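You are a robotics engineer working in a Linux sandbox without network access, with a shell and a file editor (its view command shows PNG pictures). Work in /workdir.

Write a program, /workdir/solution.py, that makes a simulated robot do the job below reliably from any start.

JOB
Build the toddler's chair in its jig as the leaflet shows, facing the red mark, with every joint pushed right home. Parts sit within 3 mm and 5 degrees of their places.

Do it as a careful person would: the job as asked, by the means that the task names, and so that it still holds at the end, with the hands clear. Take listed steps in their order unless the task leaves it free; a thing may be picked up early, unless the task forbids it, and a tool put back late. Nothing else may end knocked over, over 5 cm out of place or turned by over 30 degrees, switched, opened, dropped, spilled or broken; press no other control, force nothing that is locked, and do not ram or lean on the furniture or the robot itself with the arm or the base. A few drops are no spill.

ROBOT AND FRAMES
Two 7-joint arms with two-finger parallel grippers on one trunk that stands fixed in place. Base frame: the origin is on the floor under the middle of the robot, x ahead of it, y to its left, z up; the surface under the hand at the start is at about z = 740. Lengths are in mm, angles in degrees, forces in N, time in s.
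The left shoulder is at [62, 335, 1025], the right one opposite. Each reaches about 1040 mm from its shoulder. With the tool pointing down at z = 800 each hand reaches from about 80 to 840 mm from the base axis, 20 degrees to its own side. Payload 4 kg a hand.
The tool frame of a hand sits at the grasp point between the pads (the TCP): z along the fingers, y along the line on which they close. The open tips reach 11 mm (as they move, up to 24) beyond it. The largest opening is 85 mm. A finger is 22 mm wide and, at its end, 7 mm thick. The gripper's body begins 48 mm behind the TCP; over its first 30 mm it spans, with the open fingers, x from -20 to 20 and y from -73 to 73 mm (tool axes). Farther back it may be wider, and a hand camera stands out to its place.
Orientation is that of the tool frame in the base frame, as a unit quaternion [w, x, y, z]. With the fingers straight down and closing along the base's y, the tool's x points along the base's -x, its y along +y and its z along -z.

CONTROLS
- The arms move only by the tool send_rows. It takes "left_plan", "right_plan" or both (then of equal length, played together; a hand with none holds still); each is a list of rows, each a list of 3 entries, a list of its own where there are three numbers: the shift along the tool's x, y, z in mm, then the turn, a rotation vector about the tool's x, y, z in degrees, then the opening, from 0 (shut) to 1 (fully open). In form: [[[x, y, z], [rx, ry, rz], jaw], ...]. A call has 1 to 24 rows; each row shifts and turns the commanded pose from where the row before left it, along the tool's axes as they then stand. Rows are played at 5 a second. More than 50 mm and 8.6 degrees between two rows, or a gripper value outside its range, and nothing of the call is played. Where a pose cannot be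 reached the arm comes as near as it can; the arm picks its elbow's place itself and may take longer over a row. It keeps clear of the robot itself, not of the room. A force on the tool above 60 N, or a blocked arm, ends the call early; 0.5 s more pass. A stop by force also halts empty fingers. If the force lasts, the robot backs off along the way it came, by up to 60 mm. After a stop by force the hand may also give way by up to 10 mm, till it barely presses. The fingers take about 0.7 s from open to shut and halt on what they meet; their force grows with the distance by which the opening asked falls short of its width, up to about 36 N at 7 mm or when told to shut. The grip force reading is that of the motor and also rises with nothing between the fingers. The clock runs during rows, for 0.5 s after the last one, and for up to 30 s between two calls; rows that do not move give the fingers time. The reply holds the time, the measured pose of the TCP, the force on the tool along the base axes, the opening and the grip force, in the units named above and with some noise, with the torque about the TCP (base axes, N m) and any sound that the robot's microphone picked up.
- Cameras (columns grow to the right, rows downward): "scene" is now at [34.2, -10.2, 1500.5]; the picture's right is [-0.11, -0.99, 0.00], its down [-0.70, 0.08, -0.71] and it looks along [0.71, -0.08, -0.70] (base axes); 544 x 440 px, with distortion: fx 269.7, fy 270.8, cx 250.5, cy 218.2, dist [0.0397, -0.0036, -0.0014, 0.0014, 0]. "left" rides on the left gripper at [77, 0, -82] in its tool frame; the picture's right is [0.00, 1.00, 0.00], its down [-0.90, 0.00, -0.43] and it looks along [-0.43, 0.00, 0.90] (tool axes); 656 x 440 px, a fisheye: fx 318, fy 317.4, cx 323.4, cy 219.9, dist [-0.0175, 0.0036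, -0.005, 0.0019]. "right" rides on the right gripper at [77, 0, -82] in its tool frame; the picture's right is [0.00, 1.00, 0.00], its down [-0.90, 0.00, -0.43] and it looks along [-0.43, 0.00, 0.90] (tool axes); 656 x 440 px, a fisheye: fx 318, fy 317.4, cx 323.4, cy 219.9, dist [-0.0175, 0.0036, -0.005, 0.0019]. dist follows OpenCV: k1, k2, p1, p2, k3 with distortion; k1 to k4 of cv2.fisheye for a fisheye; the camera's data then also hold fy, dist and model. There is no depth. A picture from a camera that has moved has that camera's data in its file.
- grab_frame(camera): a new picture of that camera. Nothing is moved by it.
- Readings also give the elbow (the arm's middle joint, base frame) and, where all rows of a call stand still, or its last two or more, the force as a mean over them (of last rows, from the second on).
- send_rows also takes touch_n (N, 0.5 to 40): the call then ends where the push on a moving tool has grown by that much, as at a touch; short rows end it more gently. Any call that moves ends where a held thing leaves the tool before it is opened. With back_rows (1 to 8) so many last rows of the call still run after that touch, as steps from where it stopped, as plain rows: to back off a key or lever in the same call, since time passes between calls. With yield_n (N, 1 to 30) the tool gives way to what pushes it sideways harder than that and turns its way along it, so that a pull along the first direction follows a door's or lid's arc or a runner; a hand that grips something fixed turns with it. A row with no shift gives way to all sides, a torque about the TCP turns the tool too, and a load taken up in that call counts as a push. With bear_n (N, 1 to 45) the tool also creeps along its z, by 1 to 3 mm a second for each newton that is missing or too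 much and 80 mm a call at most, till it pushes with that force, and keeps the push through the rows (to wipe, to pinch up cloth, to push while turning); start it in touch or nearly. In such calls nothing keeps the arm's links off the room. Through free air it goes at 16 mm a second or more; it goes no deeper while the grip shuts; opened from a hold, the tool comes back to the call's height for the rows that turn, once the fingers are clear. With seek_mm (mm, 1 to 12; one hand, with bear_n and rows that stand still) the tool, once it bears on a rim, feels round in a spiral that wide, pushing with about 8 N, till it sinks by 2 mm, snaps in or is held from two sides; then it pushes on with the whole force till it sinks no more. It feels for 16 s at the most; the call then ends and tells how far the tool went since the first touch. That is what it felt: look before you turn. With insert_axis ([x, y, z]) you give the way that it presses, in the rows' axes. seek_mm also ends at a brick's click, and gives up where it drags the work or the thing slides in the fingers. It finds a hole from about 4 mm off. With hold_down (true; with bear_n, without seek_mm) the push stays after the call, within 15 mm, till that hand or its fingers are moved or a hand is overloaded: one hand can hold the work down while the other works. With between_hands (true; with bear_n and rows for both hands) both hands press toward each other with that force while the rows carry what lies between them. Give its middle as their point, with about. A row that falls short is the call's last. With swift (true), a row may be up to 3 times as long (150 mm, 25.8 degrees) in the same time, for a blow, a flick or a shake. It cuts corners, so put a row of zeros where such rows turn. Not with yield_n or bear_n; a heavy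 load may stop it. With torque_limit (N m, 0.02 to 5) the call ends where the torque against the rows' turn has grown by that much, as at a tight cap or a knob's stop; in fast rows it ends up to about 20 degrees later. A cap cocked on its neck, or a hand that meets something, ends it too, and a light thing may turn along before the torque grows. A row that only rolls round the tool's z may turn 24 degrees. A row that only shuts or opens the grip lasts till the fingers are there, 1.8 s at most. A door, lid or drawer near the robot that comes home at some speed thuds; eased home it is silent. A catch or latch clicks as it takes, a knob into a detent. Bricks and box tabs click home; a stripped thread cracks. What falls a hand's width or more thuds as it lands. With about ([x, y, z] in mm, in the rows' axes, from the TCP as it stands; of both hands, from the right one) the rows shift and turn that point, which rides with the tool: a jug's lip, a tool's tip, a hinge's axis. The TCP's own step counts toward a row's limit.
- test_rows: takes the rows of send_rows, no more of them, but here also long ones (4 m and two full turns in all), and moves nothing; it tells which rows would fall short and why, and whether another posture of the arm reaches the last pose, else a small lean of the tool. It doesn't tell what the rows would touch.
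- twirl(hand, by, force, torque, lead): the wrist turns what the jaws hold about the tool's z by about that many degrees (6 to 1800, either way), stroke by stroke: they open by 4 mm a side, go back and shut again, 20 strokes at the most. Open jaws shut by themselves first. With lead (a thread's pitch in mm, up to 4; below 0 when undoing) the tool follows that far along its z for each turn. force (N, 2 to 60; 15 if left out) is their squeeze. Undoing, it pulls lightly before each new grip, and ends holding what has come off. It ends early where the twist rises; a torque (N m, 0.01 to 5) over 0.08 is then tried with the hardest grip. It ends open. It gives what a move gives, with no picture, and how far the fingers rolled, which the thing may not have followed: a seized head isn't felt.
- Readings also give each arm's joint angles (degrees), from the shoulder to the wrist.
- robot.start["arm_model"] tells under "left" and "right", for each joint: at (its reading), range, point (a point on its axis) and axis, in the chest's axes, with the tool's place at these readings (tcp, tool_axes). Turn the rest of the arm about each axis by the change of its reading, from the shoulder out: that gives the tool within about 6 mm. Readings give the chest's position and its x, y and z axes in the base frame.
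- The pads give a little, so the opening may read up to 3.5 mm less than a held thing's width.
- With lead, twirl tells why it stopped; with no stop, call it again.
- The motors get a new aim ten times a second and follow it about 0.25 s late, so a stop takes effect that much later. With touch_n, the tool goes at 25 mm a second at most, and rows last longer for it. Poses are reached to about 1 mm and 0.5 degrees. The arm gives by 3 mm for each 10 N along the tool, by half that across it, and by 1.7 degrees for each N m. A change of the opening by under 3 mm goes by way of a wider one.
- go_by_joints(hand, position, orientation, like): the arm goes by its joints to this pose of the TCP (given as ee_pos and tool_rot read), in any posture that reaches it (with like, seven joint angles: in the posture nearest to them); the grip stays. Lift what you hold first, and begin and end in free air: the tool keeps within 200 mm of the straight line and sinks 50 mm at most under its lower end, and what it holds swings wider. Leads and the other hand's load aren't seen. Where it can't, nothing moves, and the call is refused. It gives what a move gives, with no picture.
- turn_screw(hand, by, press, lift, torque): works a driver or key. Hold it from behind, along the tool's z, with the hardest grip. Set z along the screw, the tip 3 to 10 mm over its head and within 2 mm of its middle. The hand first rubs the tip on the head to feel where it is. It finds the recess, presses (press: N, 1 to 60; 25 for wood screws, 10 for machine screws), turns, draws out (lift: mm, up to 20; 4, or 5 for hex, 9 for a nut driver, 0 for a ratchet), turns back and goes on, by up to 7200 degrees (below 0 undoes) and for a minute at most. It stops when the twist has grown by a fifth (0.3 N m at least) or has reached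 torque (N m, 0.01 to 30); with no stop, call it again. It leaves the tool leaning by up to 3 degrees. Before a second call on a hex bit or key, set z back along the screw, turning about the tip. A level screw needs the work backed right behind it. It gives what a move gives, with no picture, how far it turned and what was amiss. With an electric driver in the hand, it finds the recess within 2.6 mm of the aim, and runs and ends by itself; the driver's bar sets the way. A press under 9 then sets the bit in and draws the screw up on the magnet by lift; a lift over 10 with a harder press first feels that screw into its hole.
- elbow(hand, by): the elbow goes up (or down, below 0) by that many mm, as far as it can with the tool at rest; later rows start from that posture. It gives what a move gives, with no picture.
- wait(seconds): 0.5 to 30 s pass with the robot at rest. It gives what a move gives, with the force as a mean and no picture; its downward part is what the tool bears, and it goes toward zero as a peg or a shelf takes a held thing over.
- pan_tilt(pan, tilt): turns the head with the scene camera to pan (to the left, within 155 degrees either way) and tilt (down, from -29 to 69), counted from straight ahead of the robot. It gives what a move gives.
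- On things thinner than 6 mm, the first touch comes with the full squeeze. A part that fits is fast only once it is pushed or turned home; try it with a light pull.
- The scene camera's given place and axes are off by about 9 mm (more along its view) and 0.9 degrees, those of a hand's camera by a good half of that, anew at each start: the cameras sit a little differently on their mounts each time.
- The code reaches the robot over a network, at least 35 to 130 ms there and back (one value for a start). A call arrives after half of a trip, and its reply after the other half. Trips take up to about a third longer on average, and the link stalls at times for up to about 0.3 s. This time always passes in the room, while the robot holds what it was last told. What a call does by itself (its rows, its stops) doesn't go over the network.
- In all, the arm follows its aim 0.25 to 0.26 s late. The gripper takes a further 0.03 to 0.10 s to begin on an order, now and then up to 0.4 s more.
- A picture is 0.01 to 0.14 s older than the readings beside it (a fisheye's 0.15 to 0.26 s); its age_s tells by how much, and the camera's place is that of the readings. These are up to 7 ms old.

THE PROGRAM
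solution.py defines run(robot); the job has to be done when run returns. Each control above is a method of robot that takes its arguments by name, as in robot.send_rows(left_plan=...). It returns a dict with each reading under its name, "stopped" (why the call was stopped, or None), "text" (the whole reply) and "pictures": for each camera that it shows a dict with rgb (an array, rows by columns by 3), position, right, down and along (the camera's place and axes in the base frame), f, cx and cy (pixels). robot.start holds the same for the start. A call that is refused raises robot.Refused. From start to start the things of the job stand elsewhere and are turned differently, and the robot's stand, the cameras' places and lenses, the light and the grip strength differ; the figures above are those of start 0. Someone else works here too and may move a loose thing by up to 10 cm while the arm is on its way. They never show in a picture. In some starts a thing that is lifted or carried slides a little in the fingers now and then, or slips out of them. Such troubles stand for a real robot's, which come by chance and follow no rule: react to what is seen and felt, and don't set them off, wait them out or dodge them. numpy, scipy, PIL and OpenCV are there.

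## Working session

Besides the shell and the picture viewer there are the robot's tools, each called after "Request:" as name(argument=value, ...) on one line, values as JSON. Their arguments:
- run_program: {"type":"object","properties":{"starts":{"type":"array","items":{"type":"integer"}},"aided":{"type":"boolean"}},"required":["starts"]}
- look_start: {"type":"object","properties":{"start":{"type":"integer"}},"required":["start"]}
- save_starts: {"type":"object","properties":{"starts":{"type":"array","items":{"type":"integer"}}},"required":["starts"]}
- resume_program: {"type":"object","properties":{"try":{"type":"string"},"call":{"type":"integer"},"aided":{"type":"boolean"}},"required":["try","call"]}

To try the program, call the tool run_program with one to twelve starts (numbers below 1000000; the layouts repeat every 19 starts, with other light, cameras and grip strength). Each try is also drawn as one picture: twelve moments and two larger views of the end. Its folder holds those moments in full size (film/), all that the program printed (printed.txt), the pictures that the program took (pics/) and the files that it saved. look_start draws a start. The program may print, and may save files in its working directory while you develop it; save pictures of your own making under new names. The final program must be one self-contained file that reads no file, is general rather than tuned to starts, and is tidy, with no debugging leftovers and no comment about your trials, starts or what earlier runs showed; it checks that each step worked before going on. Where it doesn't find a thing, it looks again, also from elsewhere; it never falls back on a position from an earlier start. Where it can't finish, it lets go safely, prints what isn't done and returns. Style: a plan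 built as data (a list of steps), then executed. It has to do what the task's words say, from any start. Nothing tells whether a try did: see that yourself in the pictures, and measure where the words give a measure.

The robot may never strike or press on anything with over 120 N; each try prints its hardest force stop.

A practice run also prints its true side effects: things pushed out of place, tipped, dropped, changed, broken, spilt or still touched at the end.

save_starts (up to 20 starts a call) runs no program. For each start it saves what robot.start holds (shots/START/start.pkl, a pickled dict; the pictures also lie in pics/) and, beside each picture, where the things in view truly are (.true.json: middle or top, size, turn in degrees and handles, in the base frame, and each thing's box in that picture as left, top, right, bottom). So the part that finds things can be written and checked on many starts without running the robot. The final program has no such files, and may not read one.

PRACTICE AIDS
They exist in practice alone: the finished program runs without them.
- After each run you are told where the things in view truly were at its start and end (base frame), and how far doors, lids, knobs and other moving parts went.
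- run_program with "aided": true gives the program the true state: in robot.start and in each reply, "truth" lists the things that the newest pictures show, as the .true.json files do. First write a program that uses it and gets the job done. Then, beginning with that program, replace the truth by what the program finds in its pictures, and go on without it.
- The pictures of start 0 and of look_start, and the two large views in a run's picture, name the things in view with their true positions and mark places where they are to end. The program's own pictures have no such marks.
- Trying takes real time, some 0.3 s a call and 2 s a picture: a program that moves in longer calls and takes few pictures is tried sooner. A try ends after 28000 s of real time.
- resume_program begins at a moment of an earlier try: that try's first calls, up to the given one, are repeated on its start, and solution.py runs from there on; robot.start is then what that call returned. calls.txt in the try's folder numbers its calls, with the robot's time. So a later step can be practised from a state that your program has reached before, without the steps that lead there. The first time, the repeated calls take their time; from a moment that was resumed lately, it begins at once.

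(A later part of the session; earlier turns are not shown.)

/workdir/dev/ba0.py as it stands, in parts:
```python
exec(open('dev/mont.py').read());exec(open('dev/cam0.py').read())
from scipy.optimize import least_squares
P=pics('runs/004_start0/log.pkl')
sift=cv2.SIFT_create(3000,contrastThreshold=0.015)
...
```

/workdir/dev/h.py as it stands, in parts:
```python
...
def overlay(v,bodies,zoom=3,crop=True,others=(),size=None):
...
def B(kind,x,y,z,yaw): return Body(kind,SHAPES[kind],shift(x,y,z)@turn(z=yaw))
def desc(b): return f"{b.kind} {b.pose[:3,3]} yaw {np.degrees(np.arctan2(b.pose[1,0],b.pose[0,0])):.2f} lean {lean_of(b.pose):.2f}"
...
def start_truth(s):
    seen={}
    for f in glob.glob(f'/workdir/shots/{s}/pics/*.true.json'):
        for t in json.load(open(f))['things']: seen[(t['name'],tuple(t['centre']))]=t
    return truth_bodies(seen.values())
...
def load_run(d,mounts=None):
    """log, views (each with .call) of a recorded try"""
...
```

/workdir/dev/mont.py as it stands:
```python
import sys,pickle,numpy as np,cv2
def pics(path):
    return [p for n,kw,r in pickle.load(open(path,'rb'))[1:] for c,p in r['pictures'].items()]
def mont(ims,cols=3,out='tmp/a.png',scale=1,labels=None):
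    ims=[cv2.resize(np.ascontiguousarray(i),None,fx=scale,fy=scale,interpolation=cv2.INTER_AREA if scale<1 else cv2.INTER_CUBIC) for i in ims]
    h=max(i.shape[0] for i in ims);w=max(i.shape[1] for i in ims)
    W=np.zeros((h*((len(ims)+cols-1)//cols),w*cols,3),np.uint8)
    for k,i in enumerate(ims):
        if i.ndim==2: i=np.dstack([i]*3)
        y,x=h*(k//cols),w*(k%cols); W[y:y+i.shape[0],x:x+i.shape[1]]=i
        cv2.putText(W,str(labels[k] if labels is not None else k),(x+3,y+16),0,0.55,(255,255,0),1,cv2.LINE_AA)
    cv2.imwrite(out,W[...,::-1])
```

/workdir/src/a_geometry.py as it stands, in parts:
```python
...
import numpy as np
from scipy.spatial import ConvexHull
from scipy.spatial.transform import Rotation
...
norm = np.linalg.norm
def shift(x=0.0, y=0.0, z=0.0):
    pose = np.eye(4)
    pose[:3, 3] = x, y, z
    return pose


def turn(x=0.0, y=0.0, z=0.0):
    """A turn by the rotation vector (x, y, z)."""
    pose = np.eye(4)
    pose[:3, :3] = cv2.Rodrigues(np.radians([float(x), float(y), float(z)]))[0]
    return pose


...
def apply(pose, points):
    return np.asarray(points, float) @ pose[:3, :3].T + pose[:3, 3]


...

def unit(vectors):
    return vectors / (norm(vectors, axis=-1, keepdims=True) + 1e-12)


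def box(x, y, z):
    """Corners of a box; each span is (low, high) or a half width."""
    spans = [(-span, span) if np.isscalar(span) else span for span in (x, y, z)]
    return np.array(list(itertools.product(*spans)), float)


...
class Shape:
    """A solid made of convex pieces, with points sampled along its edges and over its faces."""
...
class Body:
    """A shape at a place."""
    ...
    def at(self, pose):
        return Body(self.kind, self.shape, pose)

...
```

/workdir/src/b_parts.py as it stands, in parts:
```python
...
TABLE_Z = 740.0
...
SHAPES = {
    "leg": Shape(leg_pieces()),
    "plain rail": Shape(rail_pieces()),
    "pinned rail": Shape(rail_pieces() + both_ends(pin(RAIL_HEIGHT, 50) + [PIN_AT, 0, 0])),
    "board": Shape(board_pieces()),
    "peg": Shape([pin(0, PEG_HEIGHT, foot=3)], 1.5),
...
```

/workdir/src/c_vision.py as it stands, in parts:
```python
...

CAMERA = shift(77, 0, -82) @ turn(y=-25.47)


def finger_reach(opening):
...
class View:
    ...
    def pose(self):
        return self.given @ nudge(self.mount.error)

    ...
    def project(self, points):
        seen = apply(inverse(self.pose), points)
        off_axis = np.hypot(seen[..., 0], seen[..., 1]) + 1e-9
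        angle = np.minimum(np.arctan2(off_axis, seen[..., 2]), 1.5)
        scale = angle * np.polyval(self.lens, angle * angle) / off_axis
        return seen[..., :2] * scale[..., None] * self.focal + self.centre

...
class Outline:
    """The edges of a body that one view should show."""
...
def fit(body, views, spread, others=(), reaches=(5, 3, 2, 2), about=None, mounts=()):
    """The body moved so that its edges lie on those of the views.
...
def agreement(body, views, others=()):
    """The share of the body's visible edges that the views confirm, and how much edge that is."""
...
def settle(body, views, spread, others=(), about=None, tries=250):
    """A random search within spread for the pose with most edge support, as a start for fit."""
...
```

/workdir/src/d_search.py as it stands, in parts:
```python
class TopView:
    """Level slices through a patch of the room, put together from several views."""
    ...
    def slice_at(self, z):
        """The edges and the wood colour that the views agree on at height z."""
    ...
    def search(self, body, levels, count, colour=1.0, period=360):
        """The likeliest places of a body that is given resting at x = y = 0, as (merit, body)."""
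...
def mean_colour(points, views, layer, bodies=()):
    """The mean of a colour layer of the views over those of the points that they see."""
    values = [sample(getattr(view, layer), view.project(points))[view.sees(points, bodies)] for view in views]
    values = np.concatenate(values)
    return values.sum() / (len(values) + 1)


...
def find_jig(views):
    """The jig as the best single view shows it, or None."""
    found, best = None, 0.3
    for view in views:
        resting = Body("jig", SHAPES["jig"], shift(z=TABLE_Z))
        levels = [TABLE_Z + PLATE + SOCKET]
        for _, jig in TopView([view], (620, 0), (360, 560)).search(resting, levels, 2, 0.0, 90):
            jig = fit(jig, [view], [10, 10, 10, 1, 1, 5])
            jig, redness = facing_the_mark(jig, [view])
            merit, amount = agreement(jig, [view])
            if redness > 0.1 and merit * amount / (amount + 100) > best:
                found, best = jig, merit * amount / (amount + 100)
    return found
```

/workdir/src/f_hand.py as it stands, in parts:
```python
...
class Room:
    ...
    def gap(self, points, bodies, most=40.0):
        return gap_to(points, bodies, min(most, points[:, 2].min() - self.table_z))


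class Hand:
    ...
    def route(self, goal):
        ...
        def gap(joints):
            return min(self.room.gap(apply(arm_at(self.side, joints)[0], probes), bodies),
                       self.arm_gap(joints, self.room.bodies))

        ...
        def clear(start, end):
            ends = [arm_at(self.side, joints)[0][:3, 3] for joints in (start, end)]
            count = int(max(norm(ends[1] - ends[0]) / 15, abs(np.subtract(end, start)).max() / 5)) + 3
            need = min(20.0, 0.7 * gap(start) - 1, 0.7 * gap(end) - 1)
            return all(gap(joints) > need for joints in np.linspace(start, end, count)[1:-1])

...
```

View /workdir/start0/pics/000_scene.png

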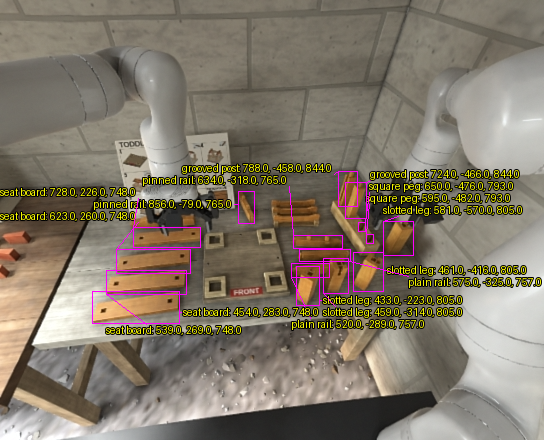

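View /workdir/tmp/a.png

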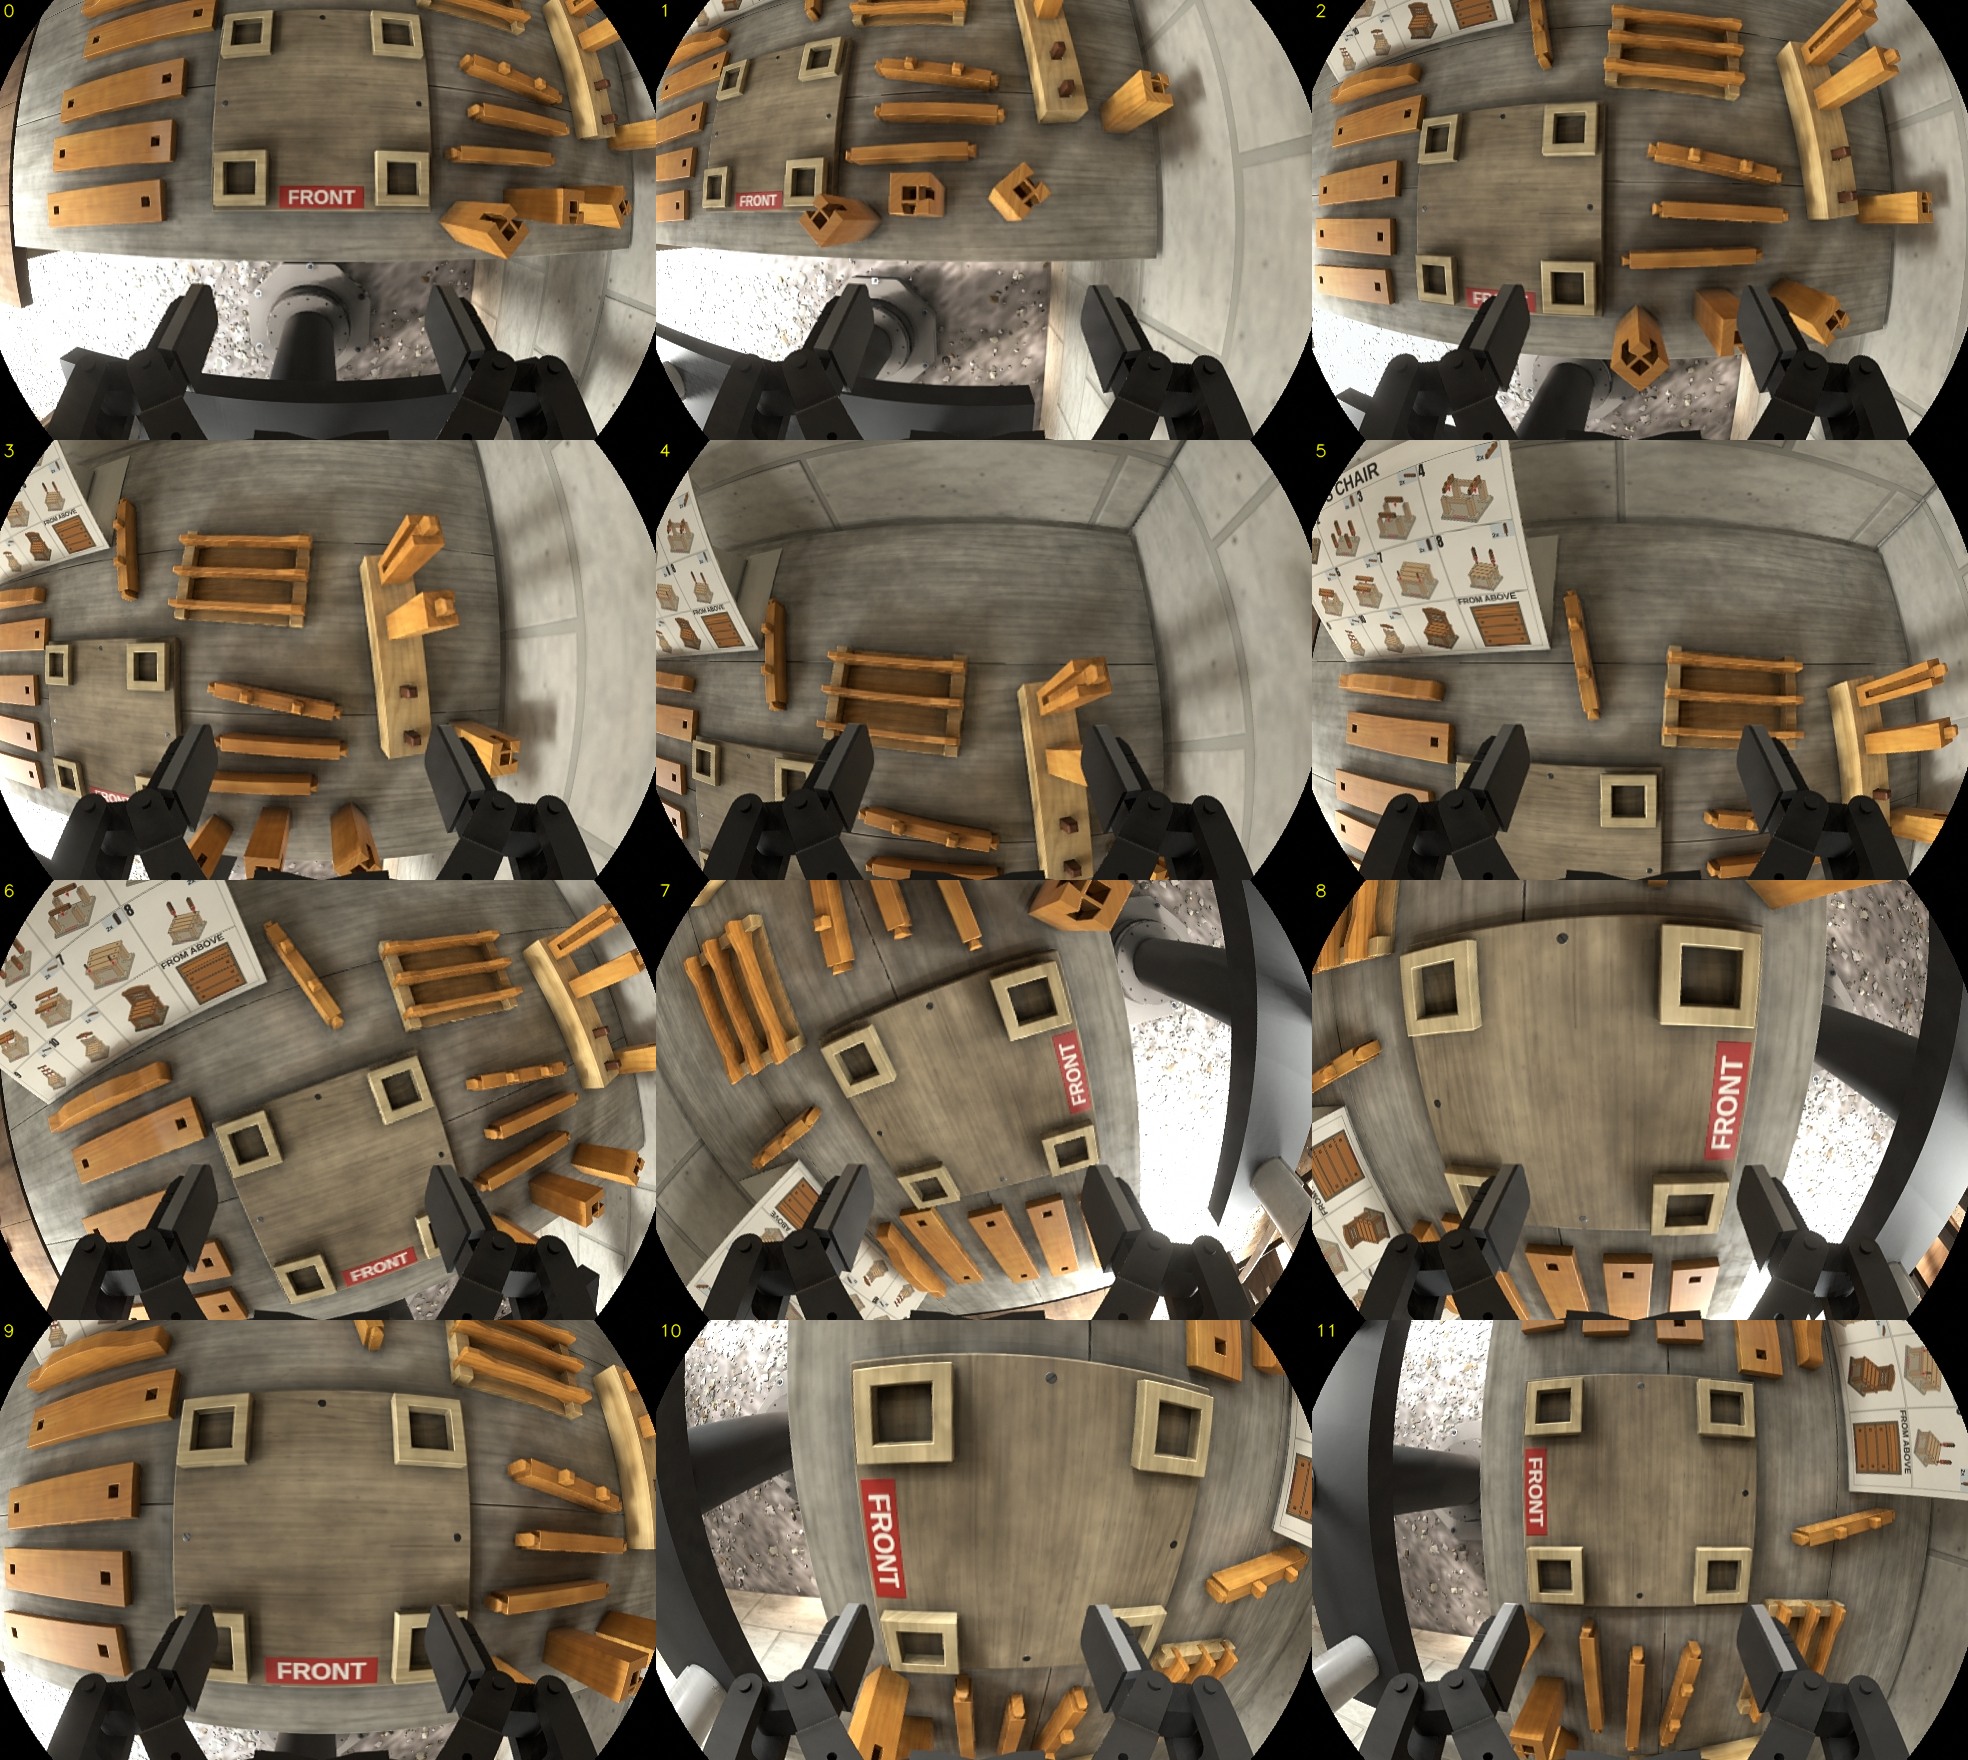

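```bash
cd /workdir; cat > dev/cal_all.py <<'E'
exec(open('dev/h.py').read())
out={}
for d in sorted(glob.glob('runs/00[789]_*'),key=lambda d:int(d.split('start')[1])):
    t=time.time()
    L,V,M=load_run(d)
    jig=find_jig(V[:2]); j0=jig
    for hand in ('right','left'):
        W=[v for v in V if v.hand==hand]
        if len(W)<3: continue
        jig=fit(jig,W,[20,20,3,0,0,5],reaches=(12,10,8,6,4,3,2,2),mounts=[M[hand]])
    if len(W)<3:
        fit(jig,W,[0]*6,reaches=(12,10,8,6,4,3,2,2),mounts=[M['left']])
    print(d,desc(jig),j0.pose[:3,3]-jig.pose[:3,3],M['right'].error,np.round([agreement(jig,[v])[0] for v in V[:11]],2),round(time.time()-t))
    out[d]=(jig.pose,{h:m.error for h,m in M.items()})
pickle.dump(out,open('tmp/cal.pkl','wb'))
E
python dev/cal_all.py
```

```text
runs/007_start0 jig [579.95 -44.68 739.06] yaw 0.01 lean 1.31 [-7.46 -1.94  2.17] [-0.04 -2.97 -1.03  0.41  0.46 -0.25] [0.49 0.6  0.69 0.6  0.63 0.65 0.6  0.6  0.64 0.61 0.55] 5
runs/008_start1 jig [579.37   5.03 739.65] yaw 0.00 lean 0.41 [-3.46  1.47  6.31] [ 1.22  2.5   1.84 -0.8   0.22  0.48] [0.55 0.7  0.61 0.55 0.56 0.57 0.57 0.56 0.55 0.66 0.6 ] 5
runs/008_start2 jig [530.05   5.54 739.78] yaw 0.05 lean 0.37 [0.46 5.46 1.68] [-1.02  5.95  4.91 -0.12 -0.    0.41] [0.69 0.76 0.7  0.65 0.64 0.68 0.56 0.56 0.65 0.72 0.66] 4
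runs/008_start3 jig [629.98   5.2  738.97] yaw 0.07 lean 0.34 [-6.14 -5.06  7.8 ] [-0.66 -4.44 -1.63 -0.21 -0.13 -0.19] [0.5  0.65 0.65 0.55 0.67 0.59 0.62 0.68 0.61 0.72 0.69] 5
runs/008_start4 jig [529.83   5.16 738.97] yaw 0.02 lean 0.39 [-0.03 -0.86 -3.77] [-2.1  -1.81 -2.73  0.05 -0.01 -0.06] [0.55 0.6  0.57 0.55 0.54 0.58 0.43 0.43 0.54 0.61 0.53] 5
runs/008_start5 jig [529.71 105.28 738.96] yaw 0.06 lean 0.56 [-1.97 -1.71 -2.64] [ 2.65  3.69  5.42 -0.33 -0.06  0.29] [0.64 0.7  0.72 0.65 0.62 0.67 0.56 0.52 0.61 0.75 0.69] 5
runs/008_start6 jig [583.2  -48.72 723.42] yaw 0.04 lean 0.04 [ 3.74  3.6  12.29] [ 3.43 -6.27  9.06  0.17  0.1  -0.24] [0.42 0.51 0.62 0.64 0.64 0.68 0.4  0.37 0.26 0.68 0.63] 6
runs/008_start7 jig [529.78 104.67 739.19] yaw 0.00 lean 0.85 [ 5.08 -3.27  1.5 ] [-2.34  1.15 -5.57 -0.14  0.07 -0.2 ] [0.57 0.68 0.69 0.59 0.63 0.66 0.54 0.42 0.6  0.68 0.6 ] 7
runs/008_start8 jig [530.79   5.15 740.26] yaw 0.04 lean 0.26 [ 3.31 -3.91  3.58] [ 2.61 -2.48  1.26  0.41 -0.06 -0.73] [0.45 0.68 0.54 0.47 0.51 0.56 0.4  0.43 0.52 0.6  0.54] 6
runs/008_start9 jig [533.6    2.74 745.38] yaw -0.16 lean 0.63 [  0.89   0.9  -11.38] [-7.67  6.35  2.94  0.66  1.02  0.33] [0.3  0.75 0.31 0.48 0.3  0.5  0.3  0.31 0.24 0.32 0.25] 5
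runs/009_start10 jig [581.62   2.66 729.35] yaw 0.07 lean 0.11 [-6.36 -2.51 13.53] [ 1.07 -6.16  7.45 -0.22  0.26  0.39] [0.35 0.69 0.64 0.62 0.62 0.67 0.52 0.47 0.12 0.67 0.62] 5
runs/009_start11 jig [579.52   4.99 739.65] yaw 0.00 lean 0.54 [-0.2   2.83  5.15] [-1.82  1.81  5.34 -0.2  -0.37  0.55] [0.52 0.55 0.66 0.6  0.61 0.64 0.63 0.63 0.56 0.68 0.62] 5
runs/009_start12 jig [530.04 105.43 738.97] yaw -0.02 lean 0.23 [-1.63 -6.3   2.18] [ 0.21 -4.45  1.02 -0.48 -0.32  0.09] [0.57 0.71 0.66 0.62 0.6  0.63 0.48 0.57 0.59 0.7  0.61] 4
runs/007_start13 jig [579.73 105.31 739.48] yaw -0.01 lean 0.20 [-7.24  4.87  5.07] [-0.18 -2.48  3.58 -0.28 -0.57  0.78] [0.58 0.62 0.64 0.62 0.65 0.71 0.65 0.74 0.64 0.63 0.67] 5
runs/009_start14 jig [629.59   5.03 739.43] yaw -0.01 lean 0.28 [ 0.14  4.68 -3.99] [-2.08 -1.   -5.74 -0.21 -0.39  0.12] [0.59 0.58 0.65 0.6  0.65 0.62 0.68 0.72 0.58 0.66 0.61] 5
runs/009_start15 jig [579.93 -44.89 739.38] yaw 0.01 lean 0.80 [-4.61 -2.4   5.55] [ 1.51 -3.93  3.22 -0.52 -0.24  0.3 ] [0.52 0.49 0.6  0.56 0.57 0.53 0.53 0.56 0.5  0.64 0.58] 4
runs/009_start16 jig [529.56   5.12 739.54] yaw 0.05 lean 0.41 [-0.46  1.4  -0.05] [ 0.63  1.46 -7.84 -0.46 -0.01 -0.22] [0.61 0.62 0.65 0.64 0.59 0.63 0.57 0.58 0.59 0.67 0.65] 4
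runs/009_start17 jig [527.78   7.99 749.59] yaw -0.26 lean 0.63 [ -2.07  -0.33 -12.07] [-6.04  0.29 -6.92 -0.72  0.48  0.77] [0.32 0.75 0.18 0.2  0.25 0.2  0.32 0.23 0.19 0.22 0.24] 4
runs/009_start18 jig [529.76   5.24 739.13] yaw 0.03 lean 0.35 [ 6.26 -2.71 -4.14] [-3.2   1.15  8.83 -0.41 -0.79  0.26] [0.56 0.63 0.68 0.63 0.64 0.7  0.52 0.61 0.67 0.73 0.64] 4
```

```bash
cd /workdir; python - <<'E'
import re
s=open('src/a_geometry.py').read()
s=s.replace('''def unit(vectors):''','''def levelled(pose, z):
    """An upright pose at height z with the place and heading of the given one."""
    return shift(*pose[:2, 3], z) @ turn(z=np.degrees(np.arctan2(pose[1, 0], pose[0, 0])))


def unit(vectors):''')
open('src/a_geometry.py','w').write(s)
s=open('src/d_search.py').read()
s=s.replace("found, best = jig, merit","found, best = jig.at(levelled(jig.pose, TABLE_Z)), merit")
open('src/d_search.py','w').write(s)
s=open('src/f_hand.py').read()
s=s.replace("need = min(20.0, 0.7 * gap(start) - 1, 0.7 * gap(end) - 1)","least = min(gap(start), gap(end))\n            need = min(20.0, 0.7 * least - 1, least - 1)")
open('src/f_hand.py','w').write(s)
E
python dev/cal_all.py
```

```text
runs/007_start0 jig [579.75 -44.79 739.42] yaw 0.01 lean 0.00 [-7.26 -1.83  0.58] [ 0.21 -2.16 -2.05  0.49  0.44 -0.32] [0.61 0.66 0.74 0.68 0.68 0.76 0.69 0.69 0.69 0.7  0.7 ] 5
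runs/008_start1 jig [579.27   5.06 739.79] yaw -0.04 lean 0.00 [-3.35  1.43  0.21] [ 1.23  2.77  1.59 -0.76  0.23  0.46] [0.55 0.7  0.61 0.55 0.57 0.59 0.6  0.6  0.56 0.66 0.61] 5
runs/008_start2 jig [529.99   5.49 739.81] yaw 0.04 lean 0.00 [0.52 5.51 0.19] [-1.03  6.14  4.86 -0.09  0.01  0.39] [0.71 0.76 0.71 0.68 0.66 0.72 0.56 0.57 0.69 0.75 0.67] 5
runs/008_start3 jig [629.99   4.86 738.19] yaw 0.06 lean 0.00 [-6.15 -4.73  1.81] [-0.51 -3.95 -0.76 -0.12 -0.12 -0.23] [0.5  0.65 0.63 0.56 0.67 0.6  0.64 0.67 0.49 0.69 0.7 ] 4
runs/008_start4 jig [529.69   5.07 739.28] yaw 0.00 lean 0.00 [ 0.1  -0.77  0.72] [-2.05 -1.45 -3.11  0.09 -0.01 -0.09] [0.56 0.59 0.57 0.56 0.55 0.59 0.43 0.45 0.57 0.61 0.54] 5
runs/008_start5 jig [529.59 105.33 739.33] yaw 0.04 lean 0.00 [-1.85 -1.75  0.67] [ 2.69  4.11  4.92 -0.27 -0.07  0.25] [0.65 0.69 0.73 0.68 0.65 0.69 0.57 0.52 0.65 0.76 0.73] 5
runs/008_start6 jig [579.84 -44.93 739.63] yaw -0.04 lean 0.00 [ 7.11 -0.19  0.37] [ 0.34 -3.81 -6.86 -0.01 -0.   -0.18] [0.63 0.53 0.7  0.64 0.66 0.69 0.69 0.69 0.66 0.7  0.68] 4
runs/008_start7 jig [529.67 104.72 739.78] yaw -0.03 lean 0.00 [ 5.19 -3.32  0.22] [-2.19  1.46 -6.2  -0.09  0.04 -0.24] [0.62 0.68 0.69 0.65 0.63 0.67 0.58 0.47 0.64 0.71 0.68] 5
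runs/008_start8 jig [530.88   5.14 739.94] yaw 0.06 lean 0.00 [ 3.22 -3.91  0.06] [ 2.55 -2.74  1.65  0.38 -0.05 -0.73] [0.45 0.68 0.55 0.48 0.52 0.56 0.42 0.47 0.53 0.62 0.56] 5
runs/008_start9 jig [533.46   3.14 745.07] yaw -0.23 lean 0.00 [ 1.04  0.5  -5.07] [-6.89  3.91  3.49  0.21  0.91  0.38] [0.25 0.75 0.32 0.43 0.32 0.51 0.33 0.27 0.23 0.32 0.24] 5
runs/009_start10 jig [581.67   2.61 728.99] yaw 0.07 lean 0.00 [-6.42 -2.46 11.01] [ 1.12 -6.29  7.78 -0.23  0.26  0.39] [0.35 0.69 0.64 0.62 0.63 0.67 0.51 0.45 0.12 0.67 0.62] 4
runs/009_start11 jig [579.46   4.93 739.3 ] yaw 0.00 lean 0.00 [-0.15  2.89  0.7 ] [-1.84  1.74  5.59 -0.21 -0.35  0.52] [0.54 0.55 0.67 0.63 0.65 0.69 0.68 0.69 0.64 0.73 0.66] 4
runs/009_start12 jig [530.05 105.33 738.82] yaw -0.02 lean 0.00 [-1.64 -6.19  1.18] [ 0.32 -4.24  1.19 -0.43 -0.33  0.07] [0.56 0.71 0.66 0.62 0.6  0.63 0.49 0.58 0.57 0.69 0.61] 4
runs/007_start13 jig [579.7  105.32 739.6 ] yaw -0.01 lean 0.00 [-7.2   4.86  0.4 ] [-0.13 -2.39  3.47 -0.27 -0.57  0.76] [0.59 0.62 0.64 0.63 0.65 0.71 0.66 0.74 0.64 0.64 0.67] 5
runs/009_start14 jig [629.5    4.98 739.68] yaw -0.03 lean 0.00 [0.24 4.72 0.32] [-2.02 -0.71 -6.01 -0.18 -0.4   0.1 ] [0.6  0.58 0.63 0.61 0.66 0.63 0.71 0.73 0.6  0.67 0.61] 4
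runs/009_start15 jig [579.72 -44.92 739.71] yaw -0.03 lean 0.00 [-4.4  -2.38  0.29] [ 1.48 -3.41  2.64 -0.46 -0.21  0.27] [0.55 0.49 0.59 0.57 0.58 0.56 0.59 0.63 0.56 0.66 0.62] 4
runs/009_start16 jig [529.52   5.07 739.38] yaw 0.04 lean 0.00 [-0.42  1.45  0.62] [ 0.65  1.66 -7.81 -0.43 -0.   -0.24] [0.61 0.62 0.65 0.65 0.6  0.65 0.56 0.58 0.62 0.68 0.66] 4
runs/009_start17 jig [528.5    6.45 743.16] yaw 0.58 lean 0.00 [-2.79  1.21 -3.16] [-7.28 -4.13  2.67 -1.37  0.94 -0.18] [0.24 0.75 0.21 0.42 0.27 0.48 0.23 0.14 0.15 0.21 0.22] 4
runs/009_start18 jig [536.08  -0.92 739.31] yaw -0.01 lean 0.00 [-0.07  3.46  0.69] [ 2.56 -4.12  7.34 -0.27 -0.66  0.28] [0.33 0.63 0.65 0.64 0.65 0.69 0.47 0.47 0.35 0.57 0.28] 4
```

```bash
cd /workdir; python - <<'E'
s=open('src/a_geometry.py').read()
s=s.replace("from scipy.spatial import ConvexHull","from scipy.optimize import least_squares\nfrom scipy.spatial import ConvexHull")
open('src/a_geometry.py','w').write(s)
s=open('src/d_search.py').read()
s+='''def calibrate(jig, views):
    """Sets the errors of the cameras' mounts so that all views agree on the jig, and returns it."""
    mounts = list(dict.fromkeys(view.mount for view in views))
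    spread = np.r_[20, 20, 1, 5, np.tile([6, 6, 6, 1, 1, 1], len(mounts))]

    def adopt(values):
        for mount, error in zip(mounts, values[4:].reshape(-1, 6)):
            mount.error = error.copy()
        return jig.pose @ shift(*values[:3]) @ turn(z=values[3])

    def misses(values):
        pose = adopt(values)
        off = [(view.project(apply(pose, points)) - pixels).ravel() for view, points, pixels in marks]
        return np.concatenate(off + [values / spread])

    for reach in (18, 8):
        marks = []
        for view in views:
            seen = fit(settle(jig, [view], [reach] * 3 + [0, 0, 2], tries=600), [view], [10, 10, 10, 1, 1, 3])
            points = Outline(view, seen).points[::10]
            marks.append((view, points, view.project(apply(seen.pose, points))))
        start = np.concatenate([np.zeros(4)] + [mount.error for mount in mounts])
        jig = jig.at(adopt(least_squares(misses, start, loss="soft_l1", x_scale=spread).x))
    return fit(jig, views, [5, 5, 1, 0, 0, 2], reaches=(4, 3, 2, 2), mounts=mounts)


'''
open('src/d_search.py','w').write(s)
E
cat > dev/cal_all.py <<'E'
exec(open('dev/h.py').read())
out={}
for d in sorted(glob.glob('runs/00[789]_*'),key=lambda d:int(d.split('start')[1])):
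    t=time.time()
    L,V,M=load_run(d)
    jig=find_jig(V[:2]); j0=jig
    jig=calibrate(jig,V)
    print(d,desc(jig),M['right'].error,np.round([agreement(jig,[v])[0] for v in V[:11]],2),round(time.time()-t))
    out[d]=(jig.pose,{h:m.error for h,m in M.items()})
pickle.dump(out,open('tmp/cal.pkl','wb'))
E
python dev/cal_all.py
```

```text
runs/007_start0 jig [579.71 -44.8  739.49] yaw 0.01 lean 0.00 [ 0.22 -2.24 -1.94  0.49  0.44 -0.33] [0.61 0.66 0.74 0.68 0.68 0.76 0.7  0.7  0.69 0.71 0.7 ] 18
runs/008_start1 jig [579.26   5.06 739.79] yaw -0.03 lean 0.00 [ 1.22  2.79  1.59 -0.76  0.23  0.46] [0.54 0.7  0.61 0.55 0.57 0.58 0.6  0.61 0.57 0.67 0.6 ] 10
runs/008_start2 jig [529.99   5.48 739.81] yaw 0.04 lean 0.00 [-1.03  6.15  4.86 -0.09  0.01  0.39] [0.71 0.76 0.71 0.68 0.66 0.72 0.56 0.58 0.68 0.75 0.67] 10
runs/008_start3 jig [629.89   5.19 739.  ] yaw 0.03 lean 0.00 [-0.59 -4.25 -1.72 -0.19 -0.13 -0.21] [0.51 0.65 0.64 0.56 0.66 0.6  0.64 0.69 0.63 0.7  0.7 ] 12
runs/008_start4 jig [529.71   5.08 739.22] yaw -0.00 lean 0.00 [-2.04 -1.5  -3.05  0.09 -0.01 -0.09] [0.55 0.59 0.57 0.56 0.55 0.59 0.43 0.45 0.57 0.61 0.54] 11
runs/008_start5 jig [529.59 105.33 739.29] yaw 0.04 lean 0.00 [ 2.69  4.1   4.95 -0.27 -0.07  0.25] [0.65 0.69 0.73 0.68 0.65 0.69 0.57 0.52 0.65 0.76 0.73] 11
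runs/008_start6 jig [579.83 -44.93 739.66] yaw -0.04 lean 0.00 [ 0.34 -3.79 -6.88 -0.01 -0.   -0.18] [0.63 0.53 0.7  0.65 0.66 0.69 0.69 0.69 0.66 0.7  0.68] 12
runs/008_start7 jig [529.67 104.72 739.77] yaw -0.03 lean 0.00 [-2.19  1.45 -6.19 -0.09  0.04 -0.24] [0.62 0.68 0.69 0.65 0.63 0.67 0.58 0.47 0.64 0.71 0.68] 10
runs/008_start8 jig [530.88   5.14 739.94] yaw 0.06 lean 0.00 [ 2.54 -2.73  1.64  0.38 -0.05 -0.73] [0.45 0.68 0.55 0.48 0.51 0.56 0.41 0.47 0.53 0.62 0.56] 11
runs/008_start9 jig [530.04   5.2  739.57] yaw 0.02 lean 0.00 [ 2.01  2.22 19.87 -0.26  0.05  0.03] [0.65 0.75 0.64 0.67 0.63 0.69 0.43 0.68 0.66 0.74 0.71] 10
runs/009_start10 jig [579.53   5.16 739.59] yaw -0.00 lean 0.00 [-0.94 -4.78 -2.72 -0.34  0.2   0.45] [0.6  0.69 0.67 0.62 0.63 0.69 0.68 0.73 0.62 0.68 0.64] 10
runs/009_start11 jig [579.46   4.93 739.29] yaw 0.00 lean 0.00 [-1.84  1.73  5.6  -0.21 -0.35  0.52] [0.54 0.55 0.67 0.63 0.65 0.69 0.68 0.69 0.64 0.73 0.66] 9
runs/009_start12 jig [529.99 105.47 739.26] yaw -0.02 lean 0.00 [ 0.26 -4.31  0.7  -0.46 -0.33  0.08] [0.57 0.71 0.66 0.62 0.6  0.63 0.48 0.58 0.59 0.69 0.62] 10
runs/007_start13 jig [579.7  105.32 739.66] yaw -0.01 lean 0.00 [-0.13 -2.43  3.53 -0.27 -0.57  0.76] [0.58 0.63 0.63 0.63 0.66 0.72 0.66 0.74 0.64 0.63 0.68] 18
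runs/009_start14 jig [629.5    4.98 739.64] yaw -0.03 lean 0.00 [-2.02 -0.73 -5.98 -0.18 -0.4   0.1 ] [0.6  0.58 0.63 0.61 0.66 0.63 0.71 0.73 0.6  0.67 0.61] 10
runs/009_start15 jig [579.72 -44.92 739.7 ] yaw -0.03 lean 0.00 [ 1.47 -3.4   2.64 -0.46 -0.21  0.27] [0.55 0.5  0.59 0.57 0.58 0.56 0.59 0.63 0.56 0.66 0.62] 10
runs/009_start16 jig [529.52   5.08 739.31] yaw 0.04 lean 0.00 [ 0.66  1.61 -7.76 -0.44 -0.   -0.24] [0.61 0.62 0.65 0.65 0.6  0.65 0.56 0.58 0.62 0.68 0.66] 10
runs/009_start17 jig [530.1    4.79 739.47] yaw -0.01 lean 0.00 [-3.85  4.45 17.26 -0.57  0.04  0.48] [0.56 0.75 0.58 0.57 0.57 0.58 0.39 0.5  0.6  0.67 0.58] 11
runs/009_start18 jig [529.66   5.27 739.52] yaw 0.02 lean 0.00 [-3.09  1.47  8.44 -0.36 -0.81  0.24] [0.58 0.63 0.67 0.63 0.64 0.7  0.51 0.61 0.67 0.72 0.66] 10
```

```bash
cd /workdir; python - <<'E'
s=open('src/c_vision.py').read()
s=s.replace("CAMERA = shift(77, 0, -82) @ turn(y=-25.47)\n","CAMERA = shift(77, 0, -82) @ turn(y=-25.47)\nMOUNT_SPREAD = [6, 6, 12, 1, 1, 1]\n")
s=s.replace("np.tile([6, 6, 6, 1, 1, 1], len(mounts))","np.tile(MOUNT_SPREAD, len(mounts))")
open('src/c_vision.py','w').write(s)
s=open('src/d_search.py').read()
s=s.replace("np.tile([6, 6, 6, 1, 1, 1], len(mounts))","np.tile(MOUNT_SPREAD, len(mounts))")
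s=s.replace("[reach] * 3 + [0, 0, 2], tries=600), [view], [10, 10, 10, 1, 1, 3])","[reach, reach, 1.5 * reach, 0, 0, 2], tries=600)\n            seen = fit(seen, [view], [10, 10, 10, 1, 1, 3])").replace("seen = fit(settle(jig","seen = settle(jig")
open('src/d_search.py','w').write(s)
E
cat >> dev/h.py <<'E'
def load_cal(s):
    cal=pickle.load(open('/workdir/tmp/cal.pkl','rb'))
    d=[d for d in cal if d.endswith(f'start{s}')][0]
    L,V,M=load_run('/workdir/'+d)
    for h in M: M[h].error=cal[d][1][h]
    return L,V,Body('jig',SHAPES['jig'],cal[d][0])
E
cat > dev/t8.py <<'E'
exec(open('dev/h.py').read())
for s in map(int,sys.argv[1:]):
    L,V,jig=load_cal(s); T=start_truth(s)
    t=time.time()
    top=TopView(V,(700,jig.pose[1,3]-30),(400,600))
    for kind,z0,lev,per,n,col in [('stand',740,[52],180,1,0.3),('leg',740,[130],90,4,1),('post',746,[181,140],90,2,1),('plain rail',740,[34],180,4,1),('slat',748,[30],180,3,1),('board',740,[16],180,4,1),('top rail',740,[32],180,1,1),('peg',766,[52],90,2,1)]:
        C=top.search(B(kind,0,0,z0,0),[z0+l for l in lev],n+6,col,per)
        print(kind,round(time.time()-t,1))
        for m,b in C:
            f=fit(b,V,[4,4,0,0,0,4],[jig]); a,n=agreement(f,V,[jig])
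            w=mean_colour(apply(f.pose,f.shape.skin),V,'wood',[f])
            d=[norm(x.pose[:2,3]-f.pose[:2,3]) for x in T]
            print(f'   {m:.2f} agr {a:.2f} n {n:.0f} wood {w:.2f}',desc(f),T[np.argmin(d)].kind if min(d)<8 else '',round(min(d),1))
E
python dev/t8.py 0
```

```text
stand 4.4
   0.66 agr 0.74 n 1086 wood 0.39 stand [ 691.68 -470.48  740.  ] yaw 7.20 lean 0.00  32.6
   0.57 agr 0.26 n 1356 wood 0.48 stand [784.42 243.89 740.  ] yaw 89.22 lean 0.00  59.2
   0.56 agr 0.26 n 1420 wood 0.47 stand [784.33 227.8  740.  ] yaw 89.23 lean 0.00  56.4
   0.52 agr 0.59 n 1093 wood 0.33 stand [ 654.23 -475.18  740.  ] yaw 7.19 lean 0.00 peg 4.3
   0.50 agr 0.22 n 1598 wood 0.56 stand [ 814.65 -239.26  740.  ] yaw 85.95 lean 0.00  165.5
   0.50 agr 0.23 n 1416 wood 0.65 stand [ 811.71 -290.91  740.  ] yaw 86.57 lean 0.00  168.8
   0.50 agr 0.30 n 1380 wood 0.69 stand [ 810.12 -307.62  740.  ] yaw 86.76 lean 0.00  152.0
leg 7.0
   1.02 agr 0.70 n 1958 wood 0.91 leg [ 432.88 -222.49  740.  ] yaw 46.14 lean 0.00 leg 0.5
   0.93 agr 0.59 n 1735 wood 0.93 leg [ 458.57 -314.13  740.  ] yaw 88.85 lean 0.00 leg 0.5
   0.87 agr 0.66 n 745 wood 0.87 leg [ 581.2  -570.83  740.  ] yaw 1.34 lean 0.00 leg 0.9
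   0.86 agr 0.51 n 1314 wood 0.91 leg [ 461.2  -416.44  740.  ] yaw 40.79 lean 0.00 leg 0.5
   0.63 agr 0.27 n 775 wood 0.62 leg [ 580.78 -545.39  740.  ] yaw 0.16 lean 0.00  24.6
   0.60 agr 0.28 n 1258 wood 0.66 leg [ 799.28 -469.73  740.  ] yaw 41.86 lean 0.00  16.3
   0.57 agr 0.19 n 1378 wood 0.60 leg [ 729.5  -464.01  740.  ] yaw 7.57 lean 0.00 post 5.8
   0.46 agr 0.15 n 2424 wood 0.52 leg [642.84 200.5  740.  ] yaw 1.75 lean 0.00  62.7
   0.45 agr 0.23 n 780 wood 0.05 leg [911.98 337.21 740.  ] yaw 73.51 lean 0.00  215.0
   0.42 agr 0.18 n 2085 wood 0.74 leg [717.28 176.41 740.  ] yaw 1.22 lean 0.00  50.7
post 11.5
   0.83 agr 0.60 n 1257 wood 0.92 post [ 723.94 -466.56  746.  ] yaw 7.69 lean 0.00 post 0.6
   0.75 agr 0.58 n 1104 wood 0.93 post [ 788.54 -458.28  746.  ] yaw 8.58 lean 0.00 post 0.6
   0.60 agr 0.19 n 1537 wood 0.76 post [ 450.93 -335.39  746.  ] yaw 82.94 lean 0.00  22.9
   0.53 agr 0.24 n 1200 wood 0.81 post [ 455.08 -409.52  746.  ] yaw 40.87 lean 0.00  8.8
   0.51 agr 0.17 n 1760 wood 0.40 post [ 765.75 -350.44  746.  ] yaw 77.62 lean 0.00  109.8
   0.40 agr 0.20 n 2246 wood 0.64 post [ 458.7  -219.87  746.  ] yaw 7.91 lean 0.00  25.9
   0.36 agr 0.20 n 677 wood 0.33 post [ 551.45 -529.89  746.  ] yaw -3.72 lean 0.00  49.8
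   0.36 agr 0.13 n 1948 wood 0.37 post [648.54 216.97 746.  ] yaw 83.84 lean 0.00  50.0
plain rail 15.4
   1.45 agr 0.77 n 2285 wood 0.92 plain rail [ 520.24 -288.49  740.  ] yaw 91.32 lean 0.00 plain rail 0.6
   1.45 agr 0.79 n 2058 wood 0.93 plain rail [ 574.44 -324.96  740.  ] yaw 87.46 lean 0.00 plain rail 0.6
   1.32 agr 0.74 n 2458 wood 0.88 plain rail [855.46 -79.09 740.  ] yaw 12.89 lean 0.00 pinned rail 0.5
   1.25 agr 0.70 n 2442 wood 0.95 plain rail [ 634.21 -317.55  740.  ] yaw 79.77 lean 0.00 pinned rail 0.5
   1.25 agr 0.37 n 1917 wood 0.91 plain rail [ 837.04 -280.23  740.  ] yaw 85.99 lean 0.00  184.4
   1.04 agr 0.32 n 2134 wood 0.92 plain rail [ 794.57 -278.74  740.  ] yaw 87.17 lean 0.00  165.3
   1.04 agr 0.37 n 2514 wood 0.69 plain rail [ 745.39 -263.91  740.  ] yaw 87.68 lean 0.00  123.8
   0.94 agr 0.28 n 2006 wood 0.94 plain rail [806.41 205.73 740.  ] yaw 85.73 lean 0.00  81.0
   0.92 agr 0.24 n 1755 wood 0.98 plain rail [808.25 251.85 740.  ] yaw 89.48 lean 0.00  84.3
   0.91 agr 0.24 n 1583 wood 0.94 plain rail [806.05 287.35 740.  ] yaw 94.31 lean 0.00  99.3
slat 20.1
   1.20 agr 0.65 n 1693 wood 0.94 slat [ 839.4  -274.98  748.  ] yaw 85.61 lean 0.00  190.1
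   1.15 agr 0.70 n 2127 wood 0.95 slat [ 751.68 -268.26  748.  ] yaw 85.58 lean 0.00  127.8
   1.14 agr 0.67 n 1916 wood 0.96 slat [ 795.51 -271.55  748.  ] yaw 85.57 lean 0.00  168.1
   0.95 agr 0.24 n 2043 wood 0.89 slat [ 525.24 -283.05  748.  ] yaw 90.17 lean 0.00 plain rail 7.9
   0.95 agr 0.26 n 1787 wood 0.95 slat [ 576.56 -322.16  748.  ] yaw 87.37 lean 0.00 plain rail 3.2
   0.92 agr 0.28 n 1591 wood 0.85 slat [790.16 246.93 748.  ] yaw 89.04 lean 0.00  65.6
   0.91 agr 0.29 n 1719 wood 0.86 slat [789.72 223.22 748.  ] yaw 89.05 lean 0.00  61.8
   0.86 agr 0.24 n 1669 wood 0.92 slat [811.09 218.   748.  ] yaw 86.78 lean 0.00  83.5
   0.82 agr 0.19 n 1517 wood 0.89 slat [812.69 247.39 748.  ] yaw 90.07 lean 0.00  87.4
board 24.9
   1.35 agr 0.78 n 3519 wood 0.83 board [727.21 225.96 740.  ] yaw 90.43 lean 0.00 board 0.8
   1.26 agr 0.73 n 3409 wood 0.72 board [622.83 259.9  740.  ] yaw 92.10 lean 0.00 board 0.2
   1.12 agr 0.77 n 2737 wood 0.60 board [538.53 269.59 740.  ] yaw 89.94 lean 0.00 board 0.7
   1.03 agr 0.76 n 2226 wood 0.50 board [453.96 283.6  740.  ] yaw 92.71 lean 0.00 board 0.6
   0.86 agr 0.47 n 2681 wood 0.71 board [817.88 250.01 740.  ] yaw 89.01 lean 0.00  93.0
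   0.82 agr 0.36 n 2901 wood 0.75 board [ 822.3  -306.57  740.  ] yaw 84.98 lean 0.00  155.3
   0.79 agr 0.35 n 3483 wood 0.70 board [ 773.33 -302.52  740.  ] yaw 85.65 lean 0.00  140.2
   0.73 agr 0.27 n 3929 wood 0.61 board [ 778.5  -237.55  740.  ] yaw 85.36 lean 0.00  165.4
   0.58 agr 0.30 n 3656 wood 0.38 board [ 594.   -311.42  740.  ] yaw 87.42 lean 0.00  23.4
   0.58 agr 0.22 n 3835 wood 0.35 board [ 637.2  -310.84  740.  ] yaw 92.45 lean 0.00 pinned rail 7.8
top rail 32.0
   1.09 agr 0.77 n 2186 wood 0.90 top rail [801.7  248.94 740.  ] yaw 89.09 lean 0.00  77.2
   1.00 agr 0.31 n 2670 wood 0.57 top rail [ 578.97 -291.5   740.  ] yaw 87.42 lean 0.00  33.7
   1.00 agr 0.19 n 2397 wood 0.55 top rail [ 575.51 -329.73  740.  ] yaw 90.71 lean 0.00 plain rail 4.8
   1.00 agr 0.29 n 2700 wood 0.52 top rail [ 517.16 -254.61  740.  ] yaw 90.60 lean 0.00  34.5
   1.00 agr 0.27 n 2519 wood 0.53 top rail [ 517.16 -290.3   740.  ] yaw 91.17 lean 0.00 plain rail 3.1
   0.99 agr 0.20 n 2545 wood 0.49 top rail [ 521.71 -305.54  740.  ] yaw 90.03 lean 0.00  16.6
   0.91 agr 0.22 n 2990 wood 0.55 top rail [ 633.48 -325.84  740.  ] yaw 83.86 lean 0.00 pinned rail 7.9
peg 35.5
   0.83 agr 0.52 n 601 wood 0.65 peg [ 649.45 -475.58  766.  ] yaw 5.71 lean 0.00 peg 0.7
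   0.77 agr 0.50 n 475 wood 0.59 peg [ 594.96 -482.73  766.  ] yaw 5.50 lean 0.00 peg 0.7
   0.74 agr 0.29 n 569 wood 0.99 peg [ 479.65 -415.65  766.  ] yaw 30.50 lean 0.00  18.7
   0.73 agr 0.25 n 721 wood 0.92 peg [ 445.26 -302.    766.  ] yaw 80.76 lean 0.00  18.2
   0.70 agr 0.36 n 756 wood 0.92 peg [ 412.79 -225.32  766.  ] yaw 77.66 lean 0.00  20.3
   0.70 agr 0.21 n 630 wood 0.69 peg [ 714.51 -450.6   766.  ] yaw -0.09 lean 0.00  18.1
   0.68 agr 0.20 n 527 wood 0.69 peg [ 784.7  -444.49  766.  ] yaw 16.73 lean 0.00  13.9
   0.67 agr 0.32 n 834 wood 0.96 peg [ 452.55 -216.97  766.  ] yaw 13.64 lean 0.00  20.5
```

```bash
cd /workdir; cat > dev/t9.py <<'E'
exec(open('dev/h.py').read())
L,V,jig=load_cal(0)
make=lambda w,h,lean,z0:[apply(shift(z=z0)@turn(y=lean),box((0,2),w,(0,h)))]
b=Body('leaflet',Shape(make(205,280,25,0),6),shift(852,177,740)@turn(z=4))
W=[v for v in V if len(Outline(v,b).points)>60]
b=settle(b,W,[15,15,0,0,0,3]); b=fit(b,W,[10,10,0,0,0,3],reaches=(10,8,5,3))
print(desc(b),agreement(b,W),len(W))
mont([overlay(v,[b],1,False) for v in W[:9]])
top=TopView(V,(700,-100),(400,700))
s=top.slice_at(740)
cv2.imwrite('tmp/b.png',np.hstack([np.clip(128-127*s[0],0,255),255*s[2]]).astype(np.uint8))
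E
python dev/t9.py
```

```text
leaflet [856.6  170.64 740.  ] yaw 2.88 lean 0.00 (np.float64(0.6081999613454862), np.float64(1006.4420868147766)) 15
```

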